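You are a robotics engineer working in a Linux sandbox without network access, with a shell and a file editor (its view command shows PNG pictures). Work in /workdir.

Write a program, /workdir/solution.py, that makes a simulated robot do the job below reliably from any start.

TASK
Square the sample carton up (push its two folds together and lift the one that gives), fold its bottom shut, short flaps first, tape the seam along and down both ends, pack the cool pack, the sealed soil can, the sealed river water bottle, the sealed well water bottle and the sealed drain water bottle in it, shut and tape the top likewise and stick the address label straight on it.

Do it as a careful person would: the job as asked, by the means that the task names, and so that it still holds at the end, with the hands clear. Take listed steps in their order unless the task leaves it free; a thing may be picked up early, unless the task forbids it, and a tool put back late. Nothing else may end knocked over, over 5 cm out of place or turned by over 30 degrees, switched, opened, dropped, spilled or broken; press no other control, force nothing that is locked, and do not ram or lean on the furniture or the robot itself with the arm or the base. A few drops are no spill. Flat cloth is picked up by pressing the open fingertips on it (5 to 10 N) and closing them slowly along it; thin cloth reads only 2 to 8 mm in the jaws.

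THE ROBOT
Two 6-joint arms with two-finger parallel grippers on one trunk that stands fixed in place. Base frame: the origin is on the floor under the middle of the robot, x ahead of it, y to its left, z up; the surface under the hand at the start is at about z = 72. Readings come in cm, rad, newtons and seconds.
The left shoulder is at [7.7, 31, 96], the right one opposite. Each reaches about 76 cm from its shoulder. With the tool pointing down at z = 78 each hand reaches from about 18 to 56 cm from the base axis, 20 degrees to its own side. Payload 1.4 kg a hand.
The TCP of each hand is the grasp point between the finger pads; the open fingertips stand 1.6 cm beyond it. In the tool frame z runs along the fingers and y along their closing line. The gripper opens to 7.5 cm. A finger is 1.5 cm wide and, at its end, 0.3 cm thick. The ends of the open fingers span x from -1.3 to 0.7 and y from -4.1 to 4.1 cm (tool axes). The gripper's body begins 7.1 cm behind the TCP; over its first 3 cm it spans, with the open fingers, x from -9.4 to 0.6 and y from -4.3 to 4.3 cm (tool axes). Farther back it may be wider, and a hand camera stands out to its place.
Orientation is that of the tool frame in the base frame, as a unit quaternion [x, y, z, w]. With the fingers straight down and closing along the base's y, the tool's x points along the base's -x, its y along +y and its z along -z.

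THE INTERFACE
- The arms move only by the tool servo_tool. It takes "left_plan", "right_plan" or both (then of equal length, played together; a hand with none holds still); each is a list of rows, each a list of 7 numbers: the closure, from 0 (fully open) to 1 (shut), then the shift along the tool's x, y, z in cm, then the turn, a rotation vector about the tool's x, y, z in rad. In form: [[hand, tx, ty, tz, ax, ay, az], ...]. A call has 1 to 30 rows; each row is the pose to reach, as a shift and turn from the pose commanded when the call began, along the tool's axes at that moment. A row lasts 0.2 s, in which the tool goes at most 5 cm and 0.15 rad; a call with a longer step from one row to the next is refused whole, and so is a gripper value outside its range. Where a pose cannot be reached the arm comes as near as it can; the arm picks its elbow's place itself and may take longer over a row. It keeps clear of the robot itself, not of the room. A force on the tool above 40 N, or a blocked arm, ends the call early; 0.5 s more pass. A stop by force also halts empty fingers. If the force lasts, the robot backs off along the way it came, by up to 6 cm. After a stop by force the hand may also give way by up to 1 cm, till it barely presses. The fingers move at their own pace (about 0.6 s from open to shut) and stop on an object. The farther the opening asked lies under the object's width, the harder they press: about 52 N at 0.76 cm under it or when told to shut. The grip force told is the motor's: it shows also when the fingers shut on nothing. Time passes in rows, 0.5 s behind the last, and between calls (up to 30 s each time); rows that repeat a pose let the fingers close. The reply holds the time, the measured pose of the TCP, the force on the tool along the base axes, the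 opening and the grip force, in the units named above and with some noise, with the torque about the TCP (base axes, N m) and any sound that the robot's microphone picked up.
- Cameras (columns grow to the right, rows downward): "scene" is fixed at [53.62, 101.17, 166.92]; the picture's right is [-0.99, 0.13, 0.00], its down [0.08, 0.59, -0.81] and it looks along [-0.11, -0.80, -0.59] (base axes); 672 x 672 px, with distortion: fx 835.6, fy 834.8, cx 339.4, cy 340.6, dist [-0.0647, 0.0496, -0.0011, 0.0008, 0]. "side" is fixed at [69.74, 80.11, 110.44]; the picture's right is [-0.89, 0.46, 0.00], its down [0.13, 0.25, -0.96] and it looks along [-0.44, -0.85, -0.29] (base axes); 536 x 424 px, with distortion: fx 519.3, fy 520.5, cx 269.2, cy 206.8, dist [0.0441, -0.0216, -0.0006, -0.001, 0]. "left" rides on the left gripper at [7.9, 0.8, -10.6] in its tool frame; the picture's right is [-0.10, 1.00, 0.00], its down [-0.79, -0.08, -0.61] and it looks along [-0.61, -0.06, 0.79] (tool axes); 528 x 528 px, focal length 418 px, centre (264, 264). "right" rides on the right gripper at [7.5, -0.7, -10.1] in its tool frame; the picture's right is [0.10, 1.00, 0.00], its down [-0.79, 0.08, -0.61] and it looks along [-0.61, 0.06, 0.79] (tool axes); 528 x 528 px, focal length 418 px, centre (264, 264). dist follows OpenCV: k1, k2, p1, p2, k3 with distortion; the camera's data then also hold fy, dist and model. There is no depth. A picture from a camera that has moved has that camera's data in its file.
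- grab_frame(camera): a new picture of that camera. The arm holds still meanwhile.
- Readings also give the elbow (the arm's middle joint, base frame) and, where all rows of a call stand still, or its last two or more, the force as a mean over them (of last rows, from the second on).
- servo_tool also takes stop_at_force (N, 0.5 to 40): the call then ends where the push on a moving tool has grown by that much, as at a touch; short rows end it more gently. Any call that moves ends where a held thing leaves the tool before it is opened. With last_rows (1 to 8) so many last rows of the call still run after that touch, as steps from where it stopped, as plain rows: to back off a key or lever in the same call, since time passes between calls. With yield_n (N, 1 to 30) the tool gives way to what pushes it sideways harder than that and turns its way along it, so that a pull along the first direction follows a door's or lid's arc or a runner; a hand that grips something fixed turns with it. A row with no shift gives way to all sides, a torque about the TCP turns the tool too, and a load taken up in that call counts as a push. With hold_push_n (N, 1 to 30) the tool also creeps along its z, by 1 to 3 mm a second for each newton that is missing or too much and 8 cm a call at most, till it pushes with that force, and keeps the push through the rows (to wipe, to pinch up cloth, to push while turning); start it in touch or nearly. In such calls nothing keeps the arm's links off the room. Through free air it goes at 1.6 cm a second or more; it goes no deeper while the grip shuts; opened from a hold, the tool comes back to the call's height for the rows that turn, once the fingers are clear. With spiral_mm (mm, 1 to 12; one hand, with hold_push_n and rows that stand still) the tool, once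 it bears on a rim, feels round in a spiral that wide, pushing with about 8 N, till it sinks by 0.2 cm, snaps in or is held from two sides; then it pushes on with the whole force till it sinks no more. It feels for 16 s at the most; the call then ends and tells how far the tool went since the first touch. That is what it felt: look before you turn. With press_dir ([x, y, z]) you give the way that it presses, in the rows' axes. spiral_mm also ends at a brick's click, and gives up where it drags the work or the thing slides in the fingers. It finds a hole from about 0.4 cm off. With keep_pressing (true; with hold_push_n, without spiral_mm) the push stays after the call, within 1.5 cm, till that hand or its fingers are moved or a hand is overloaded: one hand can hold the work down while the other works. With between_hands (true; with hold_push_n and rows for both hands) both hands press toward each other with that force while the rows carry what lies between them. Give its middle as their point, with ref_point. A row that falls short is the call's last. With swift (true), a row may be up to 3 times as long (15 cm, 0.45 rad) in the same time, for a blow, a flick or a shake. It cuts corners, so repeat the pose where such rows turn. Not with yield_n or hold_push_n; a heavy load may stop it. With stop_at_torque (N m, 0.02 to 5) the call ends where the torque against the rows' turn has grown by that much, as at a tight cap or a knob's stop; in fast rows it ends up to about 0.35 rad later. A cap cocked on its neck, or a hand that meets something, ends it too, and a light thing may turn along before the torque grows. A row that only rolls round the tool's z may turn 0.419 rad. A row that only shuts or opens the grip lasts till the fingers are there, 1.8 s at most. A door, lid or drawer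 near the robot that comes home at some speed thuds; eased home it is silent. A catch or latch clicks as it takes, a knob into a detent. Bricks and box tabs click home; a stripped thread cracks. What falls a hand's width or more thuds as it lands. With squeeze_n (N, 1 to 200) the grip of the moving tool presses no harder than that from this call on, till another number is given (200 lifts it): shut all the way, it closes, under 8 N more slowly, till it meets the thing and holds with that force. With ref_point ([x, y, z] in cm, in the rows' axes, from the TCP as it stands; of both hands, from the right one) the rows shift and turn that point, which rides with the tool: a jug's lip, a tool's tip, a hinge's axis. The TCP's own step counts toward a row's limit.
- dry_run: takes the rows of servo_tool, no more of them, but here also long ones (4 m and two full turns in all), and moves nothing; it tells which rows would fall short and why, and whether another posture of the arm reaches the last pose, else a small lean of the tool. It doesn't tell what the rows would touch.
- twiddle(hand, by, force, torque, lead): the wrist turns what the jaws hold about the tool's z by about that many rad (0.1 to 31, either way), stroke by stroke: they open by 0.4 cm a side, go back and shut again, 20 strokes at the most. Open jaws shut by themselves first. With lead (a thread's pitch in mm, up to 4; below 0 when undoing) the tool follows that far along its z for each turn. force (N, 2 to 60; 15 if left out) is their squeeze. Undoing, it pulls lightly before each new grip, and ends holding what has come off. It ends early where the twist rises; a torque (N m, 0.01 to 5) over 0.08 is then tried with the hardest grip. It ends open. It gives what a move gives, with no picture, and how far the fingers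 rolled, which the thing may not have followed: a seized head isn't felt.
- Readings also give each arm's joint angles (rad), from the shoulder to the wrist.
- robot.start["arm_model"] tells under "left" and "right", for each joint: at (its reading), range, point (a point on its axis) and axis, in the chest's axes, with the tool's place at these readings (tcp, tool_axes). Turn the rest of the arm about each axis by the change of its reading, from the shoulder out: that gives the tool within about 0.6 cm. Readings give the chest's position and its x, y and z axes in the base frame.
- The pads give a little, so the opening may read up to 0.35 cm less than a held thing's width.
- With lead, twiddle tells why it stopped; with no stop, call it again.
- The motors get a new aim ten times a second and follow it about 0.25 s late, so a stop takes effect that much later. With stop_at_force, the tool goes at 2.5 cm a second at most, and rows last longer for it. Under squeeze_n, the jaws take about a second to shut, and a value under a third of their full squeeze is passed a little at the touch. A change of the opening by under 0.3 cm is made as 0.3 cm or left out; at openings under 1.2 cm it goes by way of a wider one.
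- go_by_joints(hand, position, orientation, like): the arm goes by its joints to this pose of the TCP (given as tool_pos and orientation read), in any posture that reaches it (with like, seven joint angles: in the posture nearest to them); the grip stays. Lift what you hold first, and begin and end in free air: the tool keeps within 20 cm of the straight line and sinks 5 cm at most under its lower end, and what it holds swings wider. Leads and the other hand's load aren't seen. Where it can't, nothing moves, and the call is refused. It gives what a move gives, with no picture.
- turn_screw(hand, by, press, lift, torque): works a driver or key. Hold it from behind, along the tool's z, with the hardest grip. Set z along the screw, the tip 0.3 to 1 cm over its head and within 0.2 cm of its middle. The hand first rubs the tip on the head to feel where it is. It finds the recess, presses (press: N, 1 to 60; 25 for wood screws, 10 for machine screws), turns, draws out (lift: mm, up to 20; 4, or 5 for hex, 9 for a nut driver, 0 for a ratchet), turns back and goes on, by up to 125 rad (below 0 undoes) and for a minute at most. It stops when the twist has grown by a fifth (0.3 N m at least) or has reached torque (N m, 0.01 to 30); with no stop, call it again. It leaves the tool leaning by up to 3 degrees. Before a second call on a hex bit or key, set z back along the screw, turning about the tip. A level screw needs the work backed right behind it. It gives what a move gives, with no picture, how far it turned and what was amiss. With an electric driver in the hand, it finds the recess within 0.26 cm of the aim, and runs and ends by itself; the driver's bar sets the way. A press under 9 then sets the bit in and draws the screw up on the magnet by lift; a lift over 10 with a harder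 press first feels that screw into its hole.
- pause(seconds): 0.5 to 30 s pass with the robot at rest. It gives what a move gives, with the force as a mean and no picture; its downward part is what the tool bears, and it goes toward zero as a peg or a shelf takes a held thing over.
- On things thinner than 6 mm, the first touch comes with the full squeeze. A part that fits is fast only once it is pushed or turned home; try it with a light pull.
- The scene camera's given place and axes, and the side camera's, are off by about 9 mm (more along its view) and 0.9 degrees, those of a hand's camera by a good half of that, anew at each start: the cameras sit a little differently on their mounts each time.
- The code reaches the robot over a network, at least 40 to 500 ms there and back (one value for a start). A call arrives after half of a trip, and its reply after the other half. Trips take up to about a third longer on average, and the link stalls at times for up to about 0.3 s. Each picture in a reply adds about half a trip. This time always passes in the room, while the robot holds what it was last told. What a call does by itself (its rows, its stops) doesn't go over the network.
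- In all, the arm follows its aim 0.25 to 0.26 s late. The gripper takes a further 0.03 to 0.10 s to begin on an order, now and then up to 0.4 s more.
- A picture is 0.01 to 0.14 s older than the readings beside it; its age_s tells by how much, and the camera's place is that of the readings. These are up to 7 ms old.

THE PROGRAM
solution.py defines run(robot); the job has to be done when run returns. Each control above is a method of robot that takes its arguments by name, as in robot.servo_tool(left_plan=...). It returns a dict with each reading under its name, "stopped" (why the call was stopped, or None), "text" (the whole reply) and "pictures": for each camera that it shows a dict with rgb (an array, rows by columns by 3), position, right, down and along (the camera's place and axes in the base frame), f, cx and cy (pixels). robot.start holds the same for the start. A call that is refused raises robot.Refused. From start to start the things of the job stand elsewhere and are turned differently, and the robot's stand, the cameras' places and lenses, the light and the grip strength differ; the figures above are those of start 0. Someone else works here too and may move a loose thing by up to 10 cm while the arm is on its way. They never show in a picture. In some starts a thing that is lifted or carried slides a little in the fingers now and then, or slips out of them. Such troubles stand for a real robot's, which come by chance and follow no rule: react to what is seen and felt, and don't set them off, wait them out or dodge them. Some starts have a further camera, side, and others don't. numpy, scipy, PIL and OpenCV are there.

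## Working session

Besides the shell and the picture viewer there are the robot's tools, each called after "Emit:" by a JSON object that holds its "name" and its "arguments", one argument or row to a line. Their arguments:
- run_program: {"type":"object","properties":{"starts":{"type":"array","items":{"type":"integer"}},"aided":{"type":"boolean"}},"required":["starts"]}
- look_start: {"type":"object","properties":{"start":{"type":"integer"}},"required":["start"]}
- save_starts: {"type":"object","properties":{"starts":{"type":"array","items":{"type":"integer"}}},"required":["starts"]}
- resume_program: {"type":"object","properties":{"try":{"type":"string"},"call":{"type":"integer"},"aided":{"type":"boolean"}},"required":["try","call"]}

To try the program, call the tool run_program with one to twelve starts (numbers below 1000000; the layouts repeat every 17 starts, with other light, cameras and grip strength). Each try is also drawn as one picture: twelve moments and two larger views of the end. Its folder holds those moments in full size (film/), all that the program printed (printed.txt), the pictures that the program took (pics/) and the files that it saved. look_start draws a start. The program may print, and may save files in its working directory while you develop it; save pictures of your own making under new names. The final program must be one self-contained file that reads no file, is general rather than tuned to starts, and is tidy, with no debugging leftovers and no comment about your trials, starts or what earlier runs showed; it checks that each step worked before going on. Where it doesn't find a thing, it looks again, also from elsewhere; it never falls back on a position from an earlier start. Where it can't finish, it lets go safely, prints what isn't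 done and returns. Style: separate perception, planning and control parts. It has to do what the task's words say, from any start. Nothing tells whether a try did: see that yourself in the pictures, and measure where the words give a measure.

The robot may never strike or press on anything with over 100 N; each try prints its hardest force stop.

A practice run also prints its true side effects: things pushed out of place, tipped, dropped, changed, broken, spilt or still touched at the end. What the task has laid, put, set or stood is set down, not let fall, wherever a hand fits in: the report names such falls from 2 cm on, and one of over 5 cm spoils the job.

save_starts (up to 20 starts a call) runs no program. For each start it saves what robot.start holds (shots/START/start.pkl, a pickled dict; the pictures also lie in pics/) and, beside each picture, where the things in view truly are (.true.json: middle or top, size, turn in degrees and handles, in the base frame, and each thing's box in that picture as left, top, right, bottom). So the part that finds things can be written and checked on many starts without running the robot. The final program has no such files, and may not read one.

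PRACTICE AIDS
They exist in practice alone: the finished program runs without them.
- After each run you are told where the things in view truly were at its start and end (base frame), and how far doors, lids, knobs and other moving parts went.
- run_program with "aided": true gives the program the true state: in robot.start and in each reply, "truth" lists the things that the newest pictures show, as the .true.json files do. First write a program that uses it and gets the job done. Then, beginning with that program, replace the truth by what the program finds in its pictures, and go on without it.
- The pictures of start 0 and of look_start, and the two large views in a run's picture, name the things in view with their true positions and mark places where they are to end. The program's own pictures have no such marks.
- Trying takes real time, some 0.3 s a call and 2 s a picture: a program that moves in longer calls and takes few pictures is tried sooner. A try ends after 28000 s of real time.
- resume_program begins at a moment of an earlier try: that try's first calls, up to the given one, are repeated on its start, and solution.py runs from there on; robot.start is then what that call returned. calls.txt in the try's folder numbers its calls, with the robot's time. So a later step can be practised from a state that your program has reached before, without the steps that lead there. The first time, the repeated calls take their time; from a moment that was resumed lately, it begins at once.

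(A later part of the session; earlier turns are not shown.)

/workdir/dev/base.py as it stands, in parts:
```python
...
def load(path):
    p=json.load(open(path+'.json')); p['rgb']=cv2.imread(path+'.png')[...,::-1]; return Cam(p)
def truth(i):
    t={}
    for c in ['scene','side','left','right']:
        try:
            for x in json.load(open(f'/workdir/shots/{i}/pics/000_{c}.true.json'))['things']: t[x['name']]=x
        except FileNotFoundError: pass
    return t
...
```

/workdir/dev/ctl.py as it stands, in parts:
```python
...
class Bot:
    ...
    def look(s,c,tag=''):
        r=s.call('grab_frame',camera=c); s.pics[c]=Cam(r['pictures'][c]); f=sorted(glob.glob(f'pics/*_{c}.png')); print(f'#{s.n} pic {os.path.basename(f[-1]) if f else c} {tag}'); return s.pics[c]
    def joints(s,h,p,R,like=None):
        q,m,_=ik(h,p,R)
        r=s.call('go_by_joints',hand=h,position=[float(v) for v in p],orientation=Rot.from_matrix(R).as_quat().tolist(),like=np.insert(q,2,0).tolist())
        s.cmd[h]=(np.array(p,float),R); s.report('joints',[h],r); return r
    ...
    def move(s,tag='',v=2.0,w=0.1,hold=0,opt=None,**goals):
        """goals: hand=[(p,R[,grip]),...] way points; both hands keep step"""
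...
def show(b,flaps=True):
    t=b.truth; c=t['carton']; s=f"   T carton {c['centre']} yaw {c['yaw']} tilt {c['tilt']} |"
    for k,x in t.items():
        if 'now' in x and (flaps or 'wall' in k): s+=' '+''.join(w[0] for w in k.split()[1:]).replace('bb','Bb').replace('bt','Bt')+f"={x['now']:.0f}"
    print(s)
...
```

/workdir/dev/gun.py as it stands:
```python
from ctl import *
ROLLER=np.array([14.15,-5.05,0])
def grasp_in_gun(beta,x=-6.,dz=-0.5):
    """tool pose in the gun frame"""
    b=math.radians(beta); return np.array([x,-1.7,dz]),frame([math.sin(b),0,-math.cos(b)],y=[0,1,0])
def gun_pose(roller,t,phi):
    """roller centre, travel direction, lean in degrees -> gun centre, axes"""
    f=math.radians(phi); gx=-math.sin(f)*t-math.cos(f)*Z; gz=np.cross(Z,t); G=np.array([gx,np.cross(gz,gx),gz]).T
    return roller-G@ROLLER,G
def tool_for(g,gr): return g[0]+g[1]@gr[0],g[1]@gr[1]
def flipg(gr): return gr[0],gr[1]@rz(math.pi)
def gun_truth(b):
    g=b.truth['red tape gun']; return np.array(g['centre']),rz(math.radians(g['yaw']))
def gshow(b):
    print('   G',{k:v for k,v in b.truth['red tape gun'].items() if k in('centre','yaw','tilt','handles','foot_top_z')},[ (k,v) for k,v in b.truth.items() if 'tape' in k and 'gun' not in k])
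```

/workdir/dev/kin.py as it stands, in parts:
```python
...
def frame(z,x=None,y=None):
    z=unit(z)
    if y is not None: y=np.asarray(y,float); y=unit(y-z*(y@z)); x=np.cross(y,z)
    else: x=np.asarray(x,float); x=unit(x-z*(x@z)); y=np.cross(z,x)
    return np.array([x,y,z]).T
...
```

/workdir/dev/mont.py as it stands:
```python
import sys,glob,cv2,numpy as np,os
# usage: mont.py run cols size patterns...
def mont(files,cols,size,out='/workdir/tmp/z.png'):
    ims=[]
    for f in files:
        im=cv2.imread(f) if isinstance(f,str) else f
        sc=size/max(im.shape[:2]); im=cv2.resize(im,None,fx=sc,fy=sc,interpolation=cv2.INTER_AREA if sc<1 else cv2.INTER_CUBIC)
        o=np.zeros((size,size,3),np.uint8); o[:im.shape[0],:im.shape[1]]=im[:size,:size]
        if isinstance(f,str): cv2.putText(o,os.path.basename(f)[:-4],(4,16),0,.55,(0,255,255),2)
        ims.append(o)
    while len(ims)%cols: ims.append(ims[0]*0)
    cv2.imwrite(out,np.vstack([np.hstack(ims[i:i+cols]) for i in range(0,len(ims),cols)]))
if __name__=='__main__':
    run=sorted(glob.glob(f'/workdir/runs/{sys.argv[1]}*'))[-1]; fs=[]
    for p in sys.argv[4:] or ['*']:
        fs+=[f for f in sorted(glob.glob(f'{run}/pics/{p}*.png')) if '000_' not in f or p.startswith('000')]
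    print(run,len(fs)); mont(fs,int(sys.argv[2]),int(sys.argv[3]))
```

Emit:
{"name": "resume_program", "arguments": {
  "try": "012_start7",
  "call": 38,
  "aided": true
}}

```text
start 7: the program ran to its end; ended at 74 s after 11 calls; force stops 0; side effects: pk gun is still touched; picture: runs/014_start7/film.png
truly, at the start (base frame, cm): sample carton middle [36.3, 14.1, 72.2], turned -70.0 degrees; cool pack middle [31.0, 35.9, 73.2], turned -28.0 degrees; sample carton inside top [32.1, 12.6, 80.3], turned -70.0 degrees; sealed soil can middle [43.6, 46.7, 73.6], turned -84.0 degrees; sealed river water bottle middle [56.0, 19.3, 75.8], turned 133.0 degrees; sealed well water bottle middle [48.2, 33.5, 75.8], turned 167.0 degrees; sealed drain water bottle middle [55.4, 54.7, 75.8], turned 44.0 degrees; address label middle [58.8, 42.0, 79.5], turned -82.0 degrees; red tape gun middle [44.2, -27.6, 74.9], turned 10.0 degrees; sample carton right bottom flap middle [34.6, -7.2, 72.5], turned to -0.0 degrees (shut 90.0, open 0.0); sample carton back bottom flap middle [33.1, -4.0, 73.1], turned to 0.0 degrees (shut 90.0, open 0.0); sample carton right wall middle [42.9, -4.3, 72.5], turned to 2.0 degrees (shut 90.0, open 0.0); sample carton back wall middle [41.7, -1.0, 73.1], turned to 178.0 degrees (shut 90.0, open 0.0)
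truly, at the end (base frame, cm): sample carton middle [36.3, 14.1, 72.2], turned -70.0 degrees; cool pack middle [31.0, 35.9, 73.2], turned -28.0 degrees; sample carton inside top [32.1, 12.6, 80.3], turned -70.0 degrees; sealed soil can middle [43.6, 46.7, 73.6], turned -84.0 degrees; sealed river water bottle middle [56.0, 19.3, 75.8], turned 133.0 degrees; sealed well water bottle middle [48.2, 33.5, 75.8], turned 167.0 degrees; sealed drain water bottle middle [55.4, 54.7, 75.8], turned 44.0 degrees; address label middle [58.8, 42.0, 79.5], turned -82.0 degrees; red tape gun middle [39.7, 11.7, 107.2], turned -45.0 degrees; sample carton left wall middle [35.2, 17.4, 72.8], turned to 2.0 degrees (shut 90.0, open 0.0); sample carton left top flap middle [43.4, 20.3, 72.8], turned to 0.0 degrees (shut 90.0, open 0.0); sample carton front top flap middle [44.9, 17.1, 72.2], turned to 0.1 degrees (shut 90.0, open 0.0); sample carton left bottom flap middle [26.9, 14.5, 72.8], turned to 0.0 degrees (shut 90.0, open 0.0); sample carton front bottom flap middle [27.7, 11.0, 72.2], turned to -0.0 degrees (shut 90.0, open 0.0); sample carton back wall middle [41.7, -1.0, 73.1], turned to 178.0 degrees (shut 90.0, open 0.0); sample carton back top flap middle [50.3, 2.1, 73.1], turned to 0.0 degrees (shut 90.0, open 0.0)
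truly, parts that move: sample carton right bottom flap turns from 90 (shut) to 0 (open) degrees: -0 at the start, -0 to -0 on the way, -0 at the end; sample carton back bottom flap turns from 90 (shut) to 0 (open) degrees: 0 at the start, 0 to 0 on the way, 0 at the end; sample carton right wall turns from 90 (shut) to 0 (open) degrees: 2 at the start, 2 to 2 on the way, 2 at the end; sample carton back wall turns from 90 (shut) to 0 (open) degrees: 178 at the start, 178 to 178 on the way, 178 at the end; sample carton left wall turns from 90 (shut) to 0 (open) degrees: 2 at the start, 2 to 2 on the way, 2 at the end; sample carton left top flap turns from 90 (shut) to 0 (open) degrees: 0 at the start, 0 to 0 on the way, 0 at the end; sample carton front top flap turns from 90 (shut) to 0 (open) degrees: 0.1 at the start, 0.1 to 0.1 on the way, 0.1 at the end; sample carton left bottom flap turns from 90 (shut) to 0 (open) degrees: 0 at the start, 0 to 0 on the way, 0 at the end
```

```bash
cd /workdir; dev/lg; python3 dev/mont.py 0 3 530
```

```text
/workdir/runs/014_start7
resumed 012 38 t 60.8 61.2
#39 pic 052_scene.png 
#40 pic 053_right.png 
view margin 0.41
#41  L p37.7,19.1,85.5 d3.7,9.6,1.4 a24 F2,11,2 g7.4 
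    ! left hand out of reach, approached as far as the arm can: row 2 (row 2: the arm would meet the other arm; short by 0.6 cm and 0.035 rad)
#42 pic 055_left.png 
#43  R p39.8,9.3,93.1 d-0.2,-4.0,-10.4 a14 F-2,-8,-8 g2.2 
    ! right hand out of reach, approached as far as the arm can: row 4 (row 4: the arm would meet the other arm; short by 0.4 cm and 0.0 rad)
   G {'centre': [40.0, 5.3, 89.7], 'yaw': -88.0, 'tilt': 82, 'foot_top_z': [73.1, 106.3], 'handles': [[39.2, 11.5, 96.8]]} []
#44 pic 057_left.png 
#45  R p38.8,13.6,110.2 d-1.2,0.6,2.6 a7 F-1,-3,-6 g2.2 
#46  R p38.8,13.8,111.3 d-1.2,0.6,2.8 a8 F-0,-1,-6 g2.2 
   G {'centre': [39.7, 11.7, 107.2], 'yaw': -45.0, 'tilt': 95, 'foot_top_z': [90.5, 123.8], 'handles': [[37.2, 15.1, 115.7]]} []
#47 pic 061_left.png 
   T carton [36.3, 14.1, 72.2] yaw -70.0 tilt 0 | rw=2 bw=178 lw=2
#48 pic 062_scene.png 
#49 pic 063_side.png 
/workdir/runs/014_start7 8
```

View /workdir/tmp/z.png

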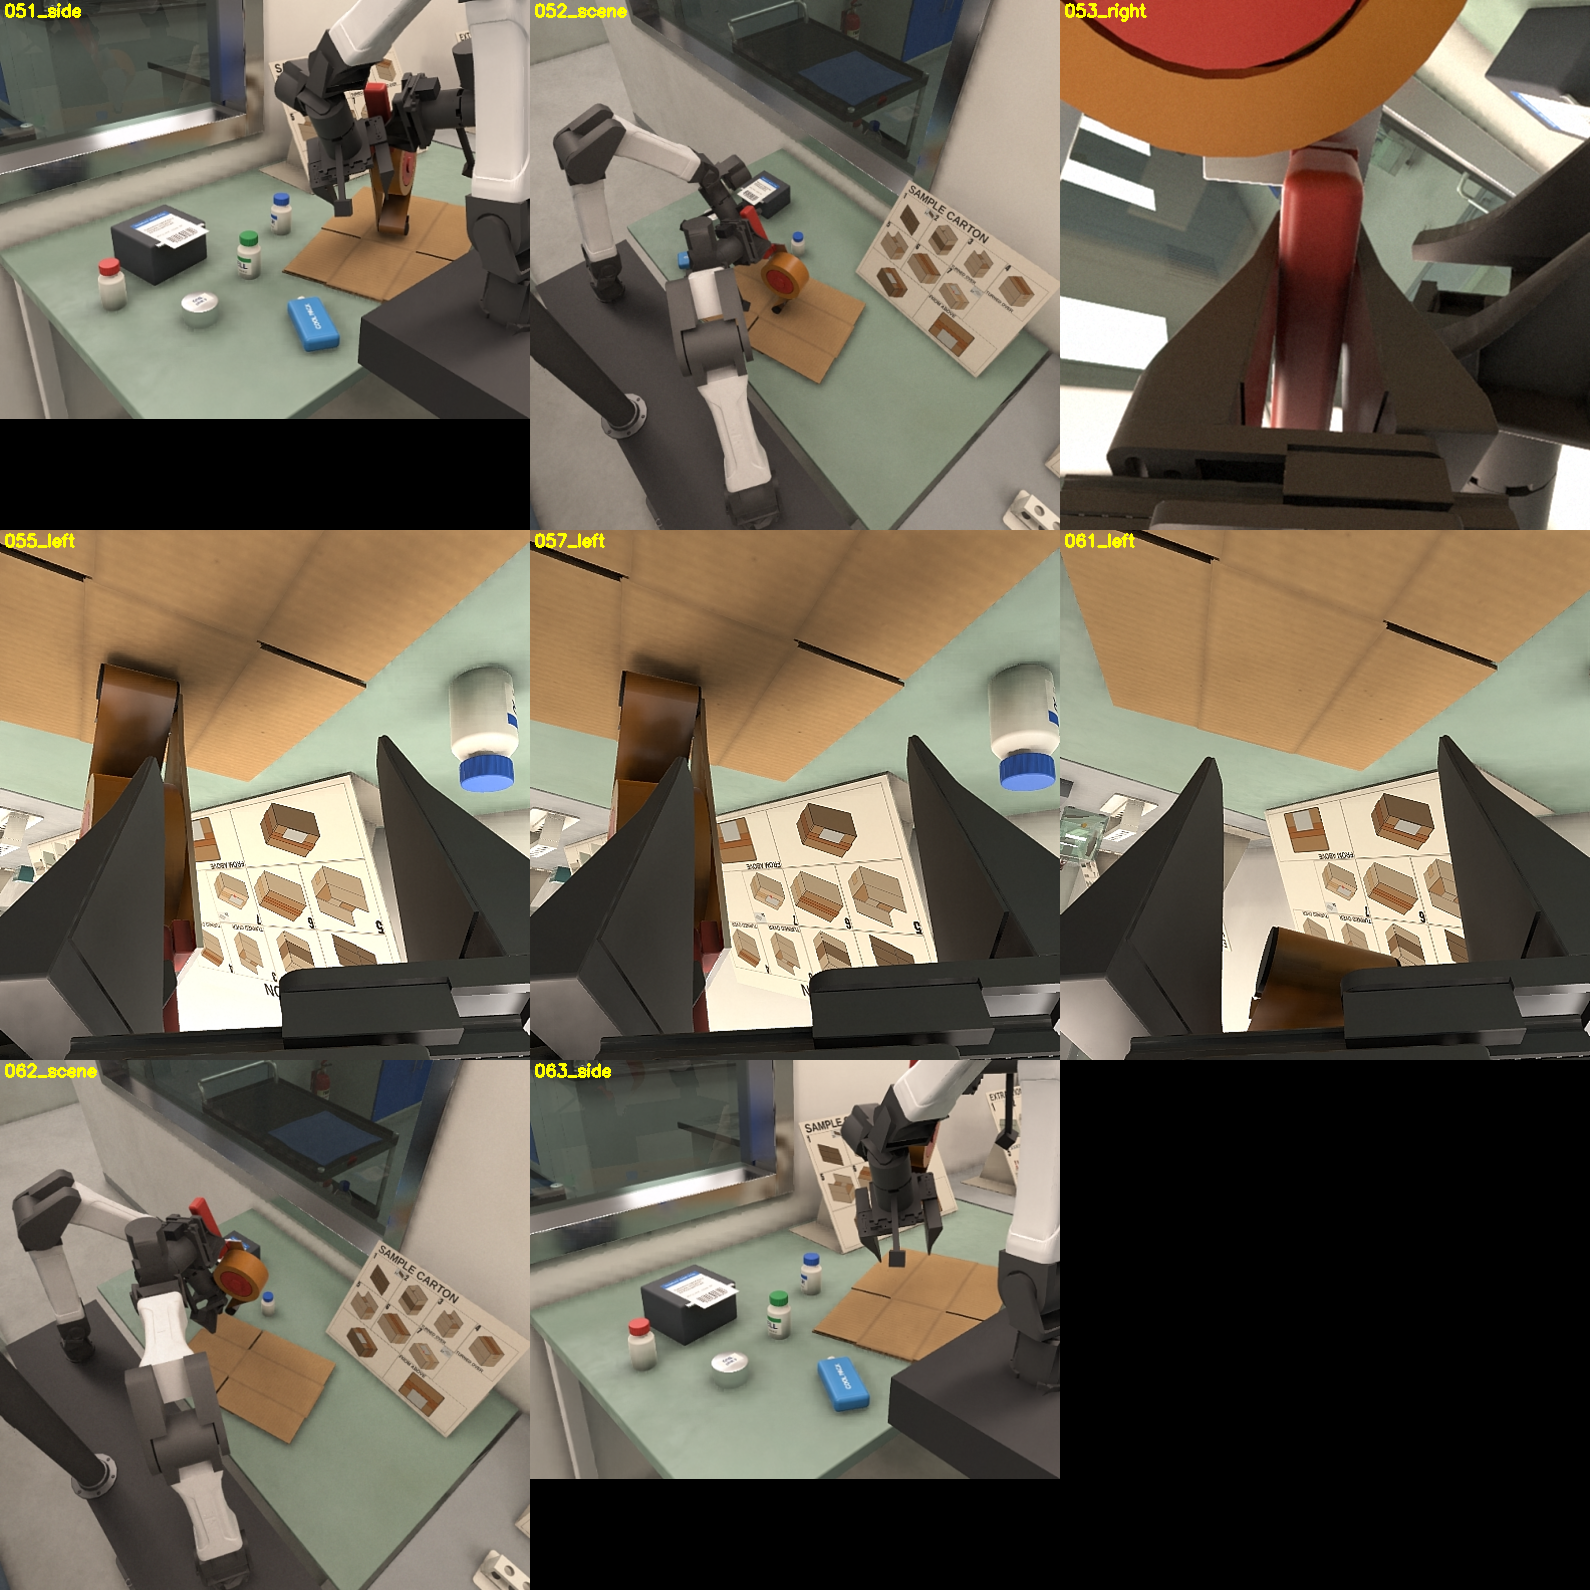

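```bash
cd /workdir; ls runs/002*/pics runs/003*/pics runs/008*/pics runs/009*/pics runs/010*/pics runs/011*/pics | grep -v json | tr '\n' ' '; python3 dev/mont.py 003 4 400
```

```text
runs/002_start9/pics: 000_left.png 000_right.png 000_scene.png 000_side.png 002_right.png  runs/003_start9/pics: 000_left.png 000_right.png 000_scene.png 000_side.png 002_scene.png 003_right.png 005_scene.png 006_right.png 008_scene.png 010_scene.png 012_right.png 014_right.png 017_right.png 019_right.png 020_scene.png  runs/008_start7/pics: 033_side.png  runs/009_start7/pics: 033_side.png 051_side.png  runs/010_start7/pics: 033_side.png 046_side.png 057_side.png  runs/011_start7/pics: 000_left.png 000_right.png 000_scene.png 000_side.png 004_right.png 011_right.png 014_right.png 016_right.png 020_right.png 021_scene.png /workdir/runs/003_start9 11
```

View /workdir/tmp/z.png

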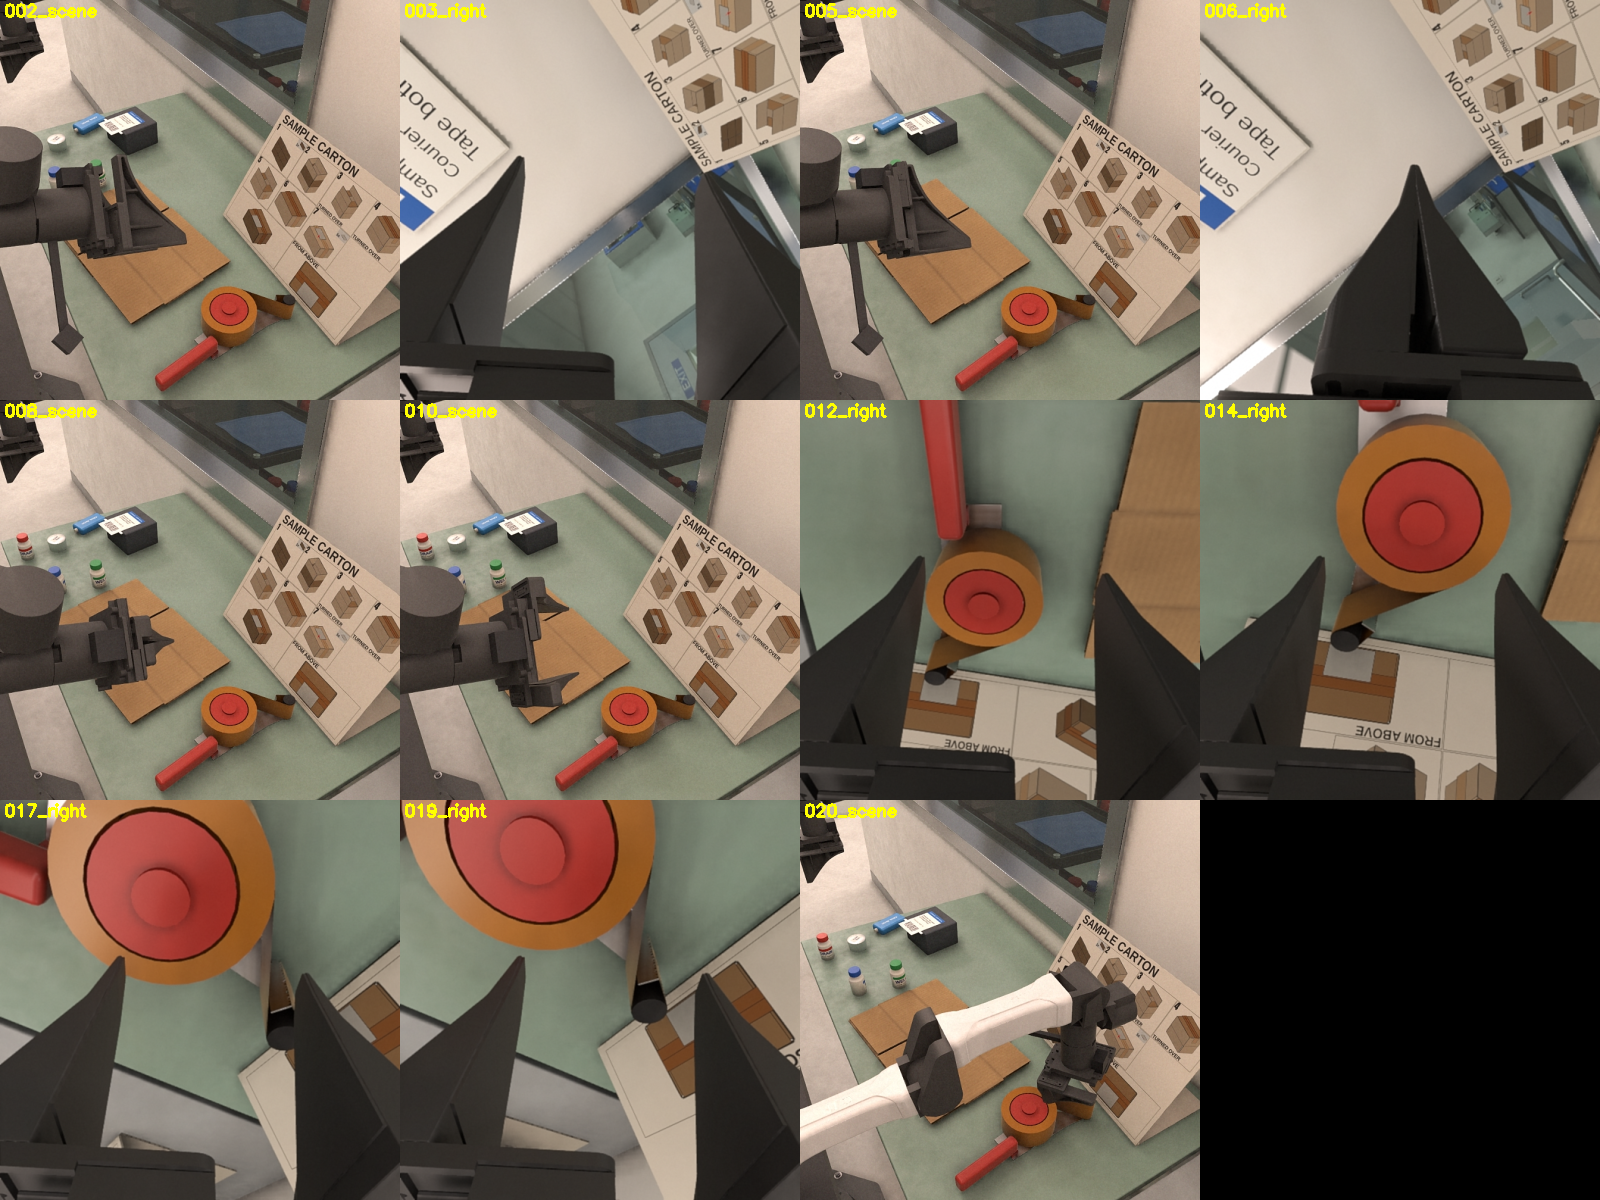

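```bash
cd /workdir; python3 - <<'EOF'
import cv2,numpy as np,sys
sys.path.insert(0,'dev')
from mont import mont
d='runs/003_start9/pics/'
def crop(f,x,y,s):
    im=cv2.imread(f); c=im[max(0,y-s):y+s,max(0,x-s):x+s]
    return np.uint8(255*(c/255.)**.7)
mont([crop(d+'019_right.png',320,220,100),crop(d+'017_right.png',360,240,100),crop(d+'014_right.png',220,280,100),crop(d+'012_right.png',200,330,70),crop(d+'008_scene.png',450,510,70),crop('runs/014_start7/pics/055_left.png',140,190,90),crop('runs/014_start7/pics/061_left.png',260,430,90),crop('runs/014_start7/pics/062_scene.png',300,300,70),crop('runs/014_start7/pics/051_side.png',400,200,50)],3,500)
EOF
```

```text
(no output)
```

View /workdir/tmp/z.png

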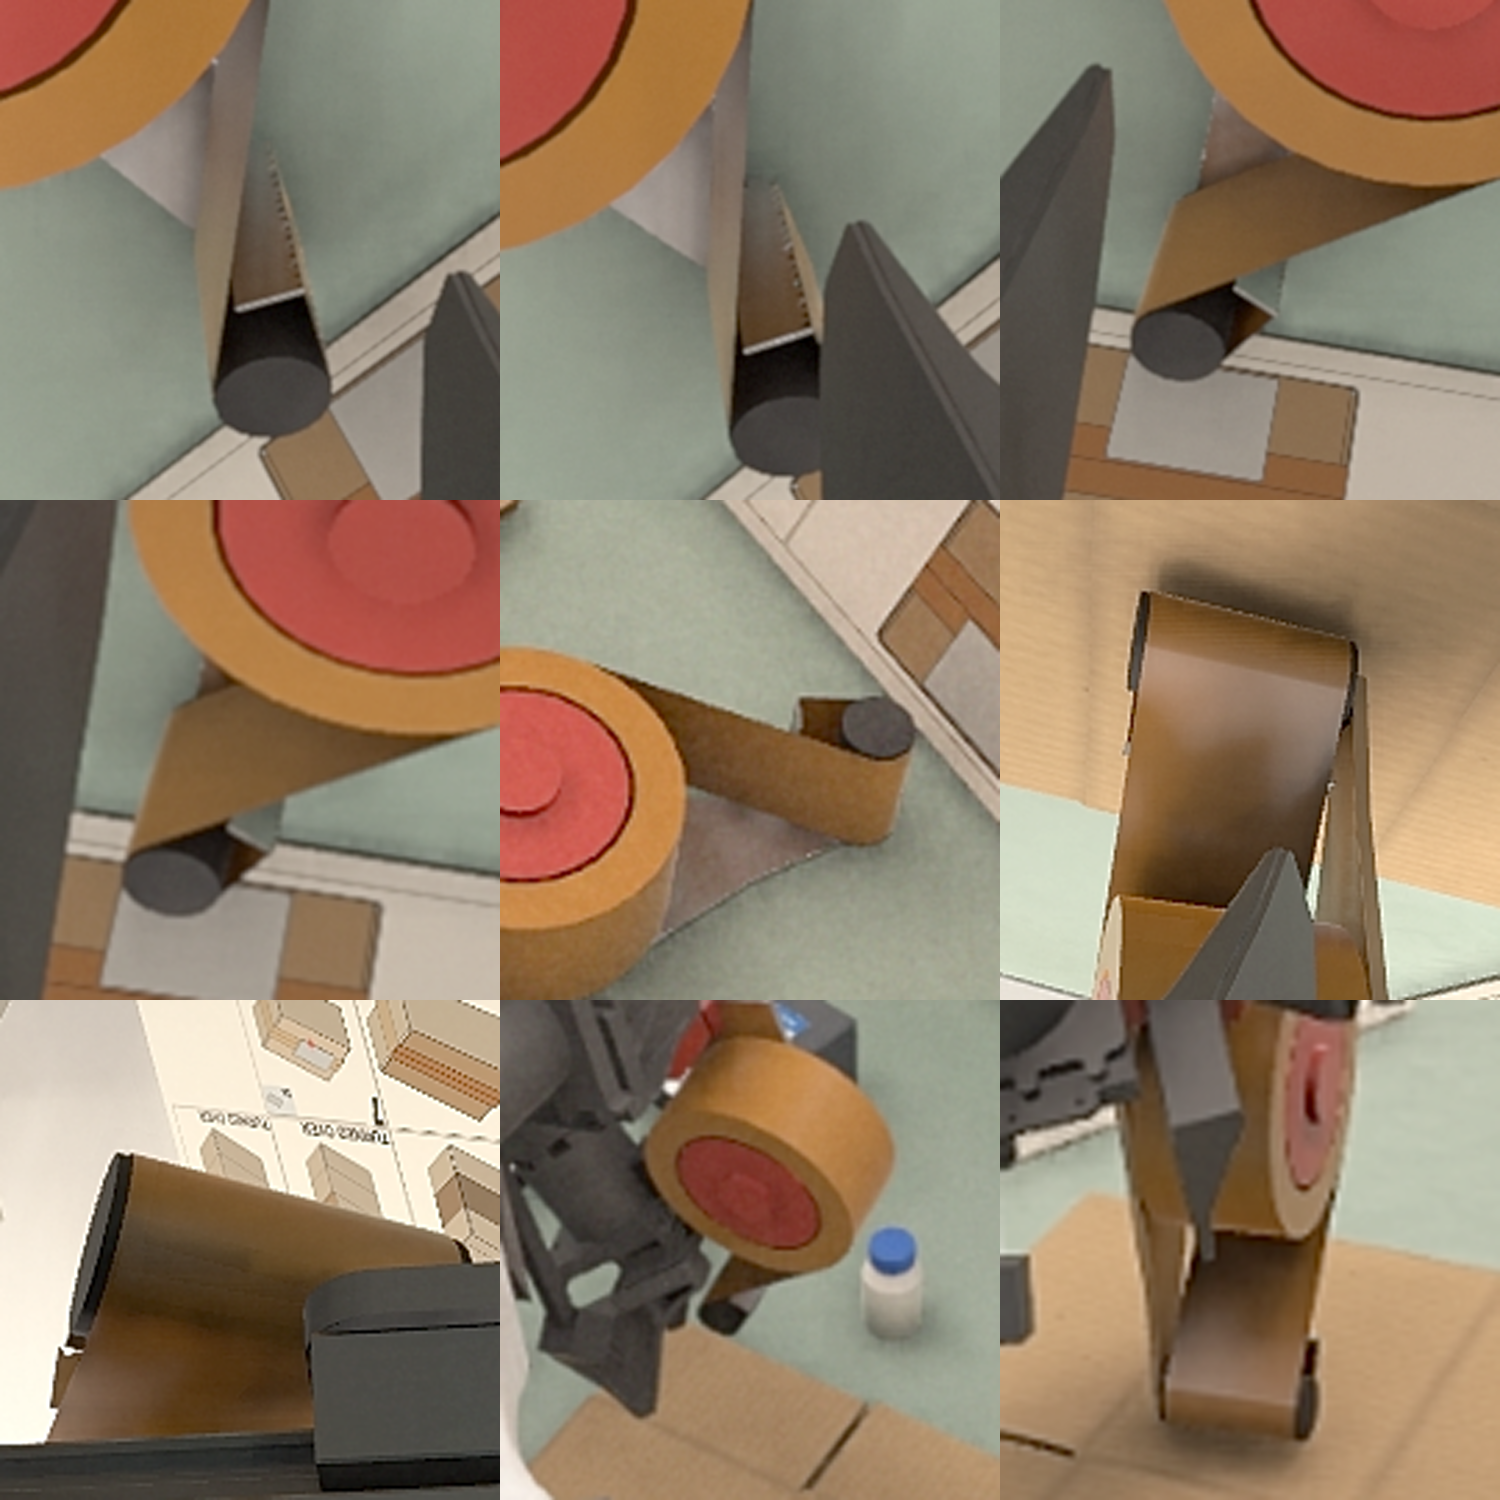

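```bash
cd /workdir
cat > /tmp/t.py <<'EOF'
import sys; sys.path.insert(0,'/workdir/dev')
from gun import *
st=pickle.load(open(glob.glob('/workdir/runs/011*/state/18.pkl')[0],'rb')); gr=st[2]['gr']; print(gr)
for ta in (100,110,120,130):
  t=rz(math.radians(ta))[:,0]; c=np.array([44.,6,73.])
  T=lambda s,dz,phi: tool_for(gun_pose(c+s*t+(dz+1.2)*Z,t,phi),gr)
  print(ta,[[round(float(ik('right',*T(s,0,phi))[1]),2) for phi in (-60,-46,-30,0,30,60)] for s in (-8,0,8,14)])
EOF
python3 /tmp/t.py
```

```text
(array([-5.2, -1.7, -0.6]), array([[ 0.98,  0.  ,  0.17],
       [ 0.  , -1.  ,  0.  ],
       [ 0.17,  0.  , -0.98]]))
100 [[-0.29, -0.06, 0.25, 0.65, 0.63, 0.42], [-0.29, -0.03, 0.31, 0.76, 0.53, 0.29], [-0.2, 0.08, 0.42, 0.69, 0.45, -0.42], [-0.08, 0.2, 0.53, 0.61, -0.02, -0.97]]
110 [[-0.04, 0.13, 0.34, 0.63, 0.68, 0.58], [-0.12, 0.09, 0.34, 0.7, 0.7, 0.48], [-0.12, 0.11, 0.4, 0.81, 0.59, 0.06], [-0.07, 0.17, 0.47, 0.79, 0.45, -0.45]]
120 [[0.2, 0.33, 0.47, 0.64, 0.61, 0.43], [0.07, 0.23, 0.41, 0.67, 0.72, 0.62], [-0.01, 0.18, 0.41, 0.73, 0.75, 0.53], [-0.02, 0.19, 0.44, 0.81, 0.67, 0.12]]
130 [[0.44, 0.53, 0.61, 0.69, 0.57, 0.31], [0.26, 0.38, 0.51, 0.67, 0.63, 0.44], [0.13, 0.27, 0.45, 0.68, 0.73, 0.62], [0.06, 0.23, 0.44, 0.72, 0.82, 0.59]]
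```

```bash
cd /workdir; cat > dev/exp.py <<'EOF'
from gun import *
def main(b):
    gr=b.mem['gr']; t=rz(math.radians(115))[:,0]; c=np.array([43.,4,73.])
    T=lambda s,dz,phi: tool_for(gun_pose(c+s*t+(dz+1.2)*Z,t,phi),gr)
    p,R=b.cmd['right']; b.move(right=(p+12*Z,R))
    b.joints('right',*T(-8,12,0)); gshow(b)
    b.move(right=T(-8,4,-46),v=1,hold=2); b.look('side'); gshow(b)
    for dz in (0,-2,-4): b.move(right=T(-8,dz,-46),v=.5,hold=2); gshow(b)
    b.look('side')
    b.move(right=T(-7,-4,-10),v=.5,w=.05,hold=2); gshow(b); b.look('side')
    for s in (-2,6): b.move(right=T(s,-4,-10),v=.5,hold=2); gshow(b); b.look('side'); b.look('scene')
    b.move(right=T(6,6,-10),v=.5,hold=2); gshow(b); b.look('scene'); b.look('side'); show(b,0); print(list(b.truth))
EOF
echo "011 18" > dev/resume.txt
```

```text
(no output)
```

Emit:
{"name": "resume_program", "arguments": {
  "try": "011_start7",
  "call": 18,
  "aided": true
}}

```text
start 7: the program ran to its end; ended at 68 s after 19 calls; force stops 0; side effects: pk gun is still touched; picture: runs/015_start7/film.png
truly, at the start (base frame, cm): sample carton middle [36.3, 14.1, 72.2], turned -70.0 degrees; cool pack middle [31.0, 35.9, 73.2], turned -28.0 degrees; sample carton inside top [32.1, 12.6, 80.3], turned -70.0 degrees; sealed soil can middle [43.6, 46.7, 73.6], turned -84.0 degrees; sealed river water bottle middle [56.0, 19.3, 75.8], turned 133.0 degrees; sealed well water bottle middle [48.2, 33.5, 75.8], turned 167.0 degrees; sealed drain water bottle middle [55.4, 54.7, 75.8], turned 44.0 degrees; address label middle [58.8, 42.0, 79.5], turned -82.0 degrees; red tape gun middle [44.2, -27.6, 74.9], turned 10.0 degrees; sample carton right bottom flap middle [34.6, -7.2, 72.5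], turned to -0.0 degrees (shut 90.0, open 0.0); sample carton back bottom flap middle [33.1, -4.0, 73.1], turned to 0.0 degrees (shut 90.0, open 0.0); sample carton right wall middle [42.9, -4.3, 72.5], turned to 2.0 degrees (shut 90.0, open 0.0); sample carton back wall middle [41.7, -1.0, 73.1], turned to 178.0 degrees (shut 90.0, open 0.0)
truly, at the end (base frame, cm): sample carton middle [36.3, 14.1, 72.2], turned -70.0 degrees; cool pack middle [31.0, 35.9, 73.2], turned -28.0 degrees; sample carton inside top [32.1, 12.6, 80.3], turned -70.0 degrees; sealed soil can middle [43.6, 46.7, 73.6], turned -84.0 degrees; sealed river water bottle middle [56.0, 19.3, 75.8], turned 133.0 degrees; sealed well water bottle middle [48.2, 33.5, 75.8], turned 167.0 degrees; sealed drain water bottle middle [55.4, 54.7, 75.8], turned 44.0 degrees; address label middle [58.8, 42.0, 79.5], turned -82.0 degrees; red tape gun middle [41.9, 1.5, 89.4], turned 159.0 degrees; sample carton back wall middle [41.7, -1.0, 73.1], turned to 178.0 degrees (shut 90.0, open 0.0); sample carton back top flap middle [50.3, 2.1, 73.1], turned to 0.0 degrees (shut 90.0, open 0.0); sample carton back bottom flap middle [33.1, -4.0, 73.1], turned to 0.0 degrees (shut 90.0, open 0.0); sample carton front top flap middle [44.9, 17.1, 72.2], turned to 0.0 degrees (shut 90.0, open 0.0); sample carton left wall middle [35.2, 17.4, 72.8], turned to 2.0 degrees (shut 90.0, open 0.0); sample carton front bottom flap middle [27.7, 11.0, 72.2], turned to -0.0 degrees (shut 90.0, open 0.0); sample carton left top flap middle [43.4, 20.3, 72.8], turned to 0.0 degrees (shut 90.0, open 0.0)
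truly, parts that move: sample carton right bottom flap turns from 90 (shut) to 0 (open) degrees: -0 at the start, -0 to -0 on the way, -0 at the end; sample carton back bottom flap turns from 90 (shut) to 0 (open) degrees: 0 at the start, 0 to 0 on the way, 0 at the end; sample carton right wall turns from 90 (shut) to 0 (open) degrees: 2 at the start, 2 to 2 on the way, 2 at the end; sample carton back wall turns from 90 (shut) to 0 (open) degrees: 178 at the start, 178 to 178 on the way, 178 at the end; sample carton back top flap turns from 90 (shut) to 0 (open) degrees: 0 at the start, 0 to 0 on the way, 0 at the end; sample carton front bottom flap turns from 90 (shut) to 0 (open) degrees: 0 at the start, 0 to 0 on the way, -0 at the end; sample carton front top flap turns from 90 (shut) to 0 (open) degrees: 0 at the start, 0 to 0 on the way, 0 at the end; sample carton left wall turns from 90 (shut) to 0 (open) degrees: 2 at the start, 2 to 2 on the way, 2 at the end
```

```bash
cd /workdir; dev/lg; python3 dev/mont.py 0 3 530
```

```text
/workdir/runs/015_start7
resumed 011 18 t 31.1 31.1
#19  R p38.1,-28.6,94.6 d-0.9,0.4,-1.7 a4 F-0,-1,-6 g2.2 
#20 joints R p47.7,-6.2,101.8 d-0.7,-0.2,-3.7 a7 F3,0,-3 g2.2 
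   G {'centre': [47.3, -7.7, 97.5], 'yaw': -145.0, 'tilt': 85, 'foot_top_z': [81.9, 113.1], 'handles': [[47.2, -5.7, 106.8]]} []
#21  R p52.5,-17.9,86.2 d-1.3,-0.2,-3.0 a6 F-2,0,-2 g2.2 
#22 pic 030_side.png 
   G {'centre': [50.3, -15.9, 82.3], 'yaw': 120.0, 'tilt': 86, 'foot_top_z': [66.9, 97.7], 'handles': [[53.1, -20.6, 90.1]]} []
#23  R p53.4,-17.8,84.5 d-0.4,-0.1,-0.8 a2 F-2,-0,2 g2.2 
   G {'centre': [51.4, -15.7, 80.6], 'yaw': 116.0, 'tilt': 90, 'foot_top_z': [65.4, 95.9], 'handles': [[53.8, -20.5, 88.5]]} []
#24  R p53.8,-17.6,84.5 d0.0,0.1,1.3 a2 F-3,-1,5 g2.2 
   G {'centre': [52.0, -15.3, 80.8], 'yaw': 114.0, 'tilt': 94, 'foot_top_z': [65.4, 96.2], 'handles': [[54.0, -20.4, 88.6]]} []
#25  R p54.4,-17.4,84.5 d0.6,0.3,3.3 a5 F-3,-1,10 g2.2 
   G {'centre': [52.6, -15.1, 80.8], 'yaw': 112.0, 'tilt': 96, 'foot_top_z': [65.4, 96.3], 'handles': [[54.5, -20.3, 88.6]]} []
#26 pic 035_side.png 
#27  R p50.0,-7.3,91.1 d0.6,0.8,2.4 a7 F1,-1,2 g2.2 
   G {'centre': [49.9, -7.6, 86.9], 'yaw': 93.0, 'tilt': 96, 'foot_top_z': [70.3, 103.5], 'handles': [[49.2, -8.5, 96.3]]} []
#28 pic 038_side.png 
#29  R p48.0,-3.5,91.3 d0.8,0.1,2.7 a6 F-1,-2,2 g2.2 
   G {'centre': [48.0, -3.9, 87.1], 'yaw': 91.0, 'tilt': 96, 'foot_top_z': [70.5, 103.7], 'handles': [[47.3, -4.8, 96.6]]} []
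#30 pic 040_side.png 
#31 pic 041_scene.png 
#32  R p44.4,4.0,91.4 d0.6,0.3,2.7 a6 F-1,-2,2 g2.2 
   G {'centre': [44.4, 3.7, 87.1], 'yaw': 94.0, 'tilt': 96, 'foot_top_z': [70.4, 103.7], 'handles': [[43.8, 2.8, 96.5]]} []
#33 pic 043_side.png 
#34 pic 044_scene.png 
#35  R p42.7,2.6,94.0 d-1.1,-1.1,-4.7 a8 F0,0,-6 g2.2 
   G {'centre': [41.9, 1.5, 89.4], 'yaw': 159.0, 'tilt': 83, 'foot_top_z': [73.1, 105.7], 'handles': [[42.8, 2.4, 98.8]]} []
#36 pic 047_scene.png 
#37 pic 048_side.png 
   T carton [36.3, 14.1, 72.2] yaw -70.0 tilt 0 | rw=2 bw=178 lw=2
['carton', 'cool pack', 'carton inside', 'soil can', 'river water bottle', 'well water bottle', 'drain water bottle', 'address label', 'red tape gun', 'carton right bottom flap', 'carton bac
/workdir/runs/015_start7 9
```

View /workdir/tmp/z.png

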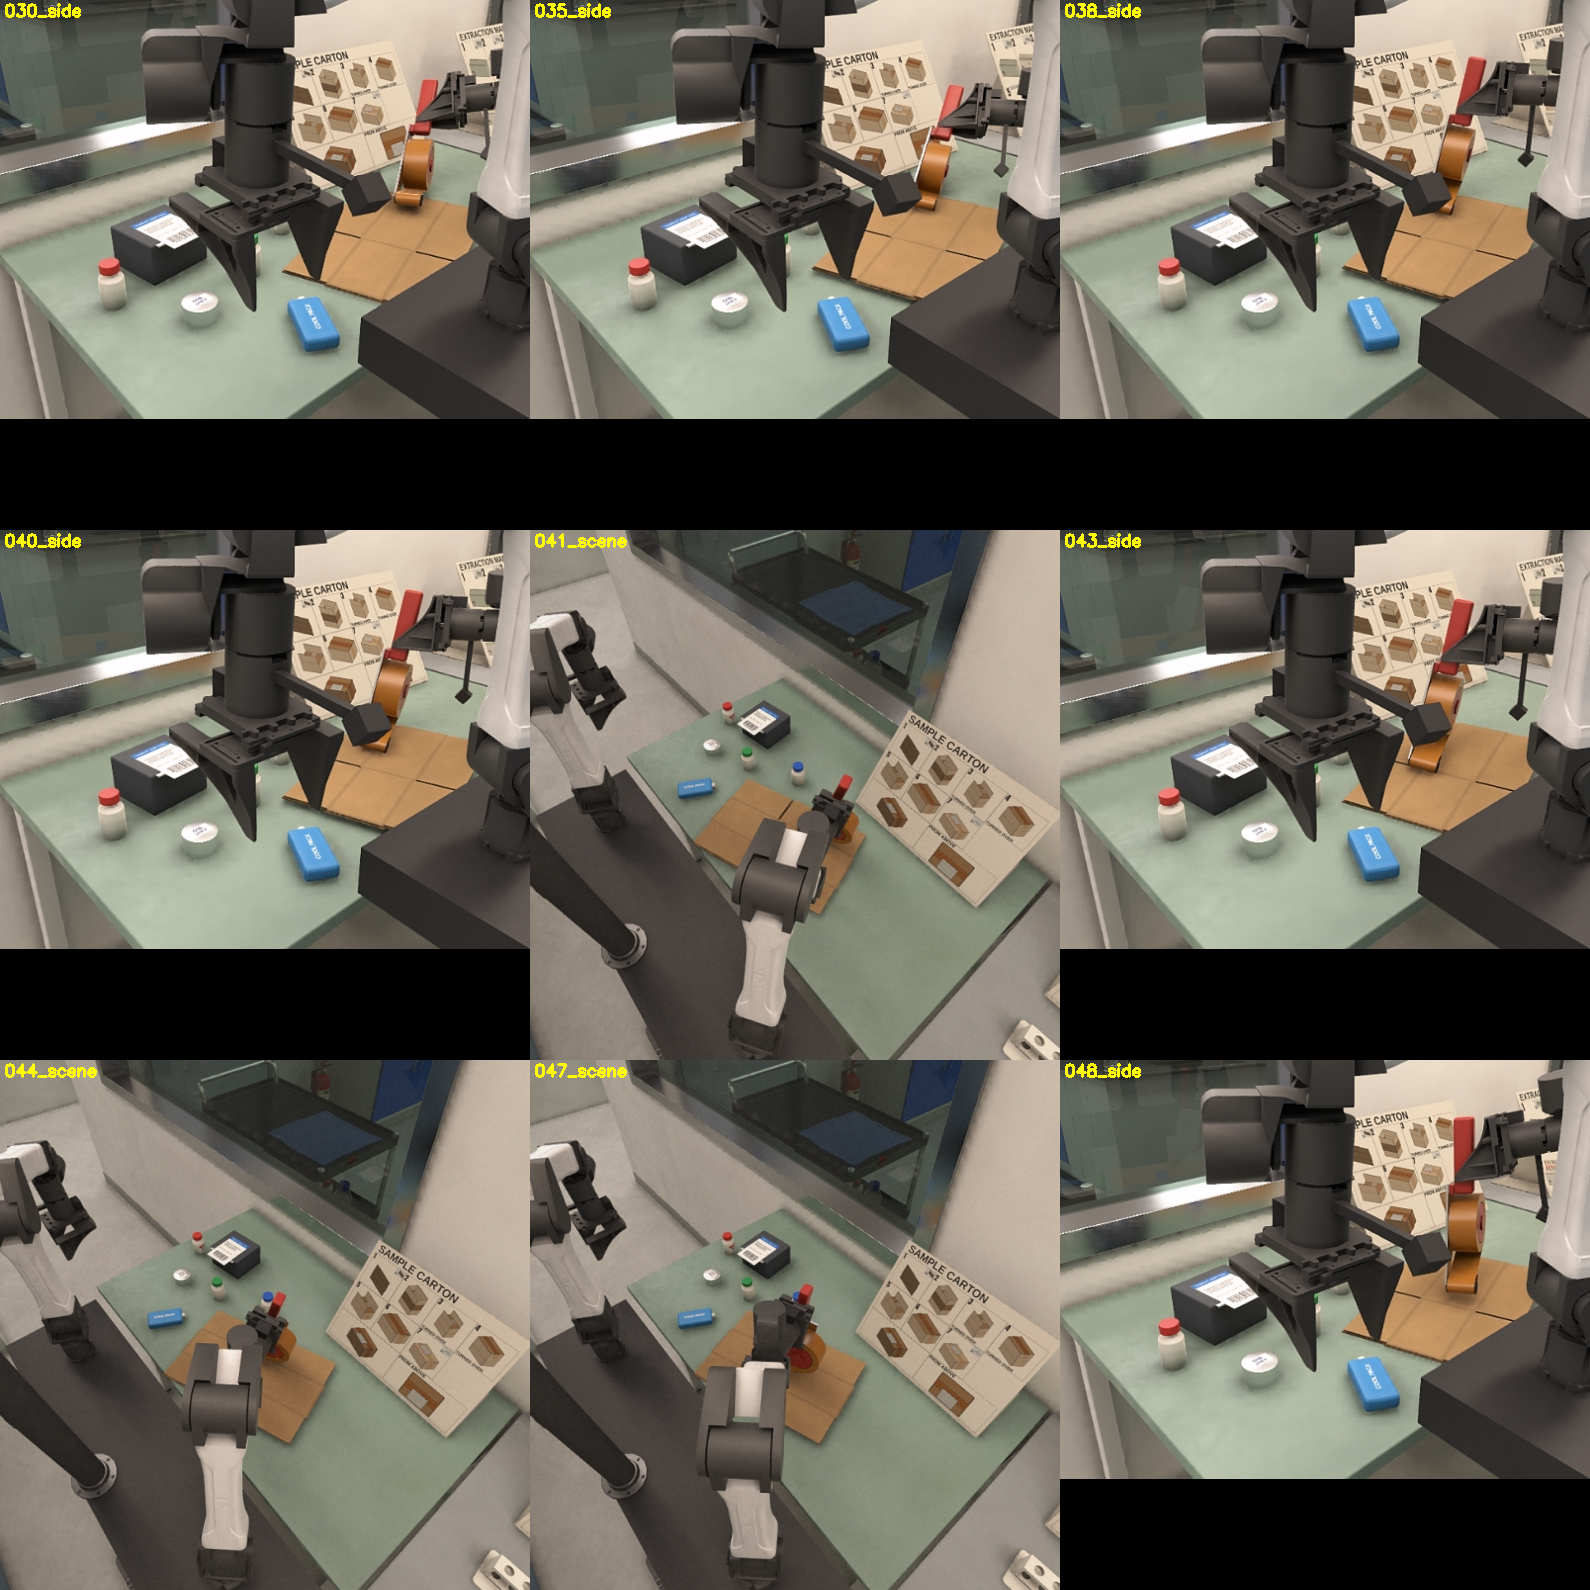

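```bash
cd /workdir
cat > dev/gun.py <<'EOF'
from ctl import *
ROLLER=np.array([14.15,-5.05,0])
def grasp_in_gun(beta,x=-6.,dz=-0.5):
    """tool pose in the gun frame"""
    b=math.radians(beta); return np.array([x,-1.7,dz]),frame([math.sin(b),0,-math.cos(b)],y=[0,1,0])
def gun_pose(roller,t,phi,cant=0):
    """roller centre, travel direction, lean in degrees -> gun centre, axes"""
    f=math.radians(phi); gx=-math.sin(f)*t-math.cos(f)*Z; gz=np.cross(Z,t); G=rv(t*math.radians(cant))@np.array([gx,np.cross(gz,gx),gz]).T
    return roller-G@ROLLER,G
def tool_for(g,gr): return g[0]+g[1]@gr[0],g[1]@gr[1]
def flipg(gr): return gr[0],gr[1]@rz(math.pi)
def gun_truth(b):
    g=b.truth['red tape gun']; return np.array(g['centre']),rz(math.radians(g['yaw']))
def gshow(b):
    print('   G',{k:v for k,v in b.truth['red tape gun'].items() if k in('centre','yaw','tilt','handles')},[ (k,v) for k,v in b.truth.items() if 'tape' in k and 'gun' not in k])
EOF
cat > dev/exp.py <<'EOF'
from gun import *
def main(b):
    gr=b.mem['gr']; t=rz(math.radians(115))[:,0]; c=np.array([43.,4,73.])
    T=lambda s,dz,phi,k=0: tool_for(gun_pose(c+s*t+(dz+1.2)*Z,t,phi,k),gr)
    p,R=b.cmd['right']; b.move(right=(p+12*Z,R),left=(np.array([30,55,110.]),DOWN))
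    b.joints('right',*T(-10,12,45)); gshow(b)
    b.move(right=T(-10,4,45),v=1,hold=2); b.look('side'); gshow(b)
    for dz,k in ((0,0),(-2,4),(-4,7),(-7,11)): b.move(right=T(-10,dz,45,k),v=.5,hold=2); gshow(b)
    b.look('side')
    for s in (-4,4): b.move(right=T(s,-7,45,11),v=.3,hold=2); gshow(b); b.look('side'); b.look('scene')
    b.move(right=T(4,9,45),v=.5,hold=2); gshow(b); b.look('scene'); b.look('side'); show(b,0)
EOF
```

```text
(no output)
```

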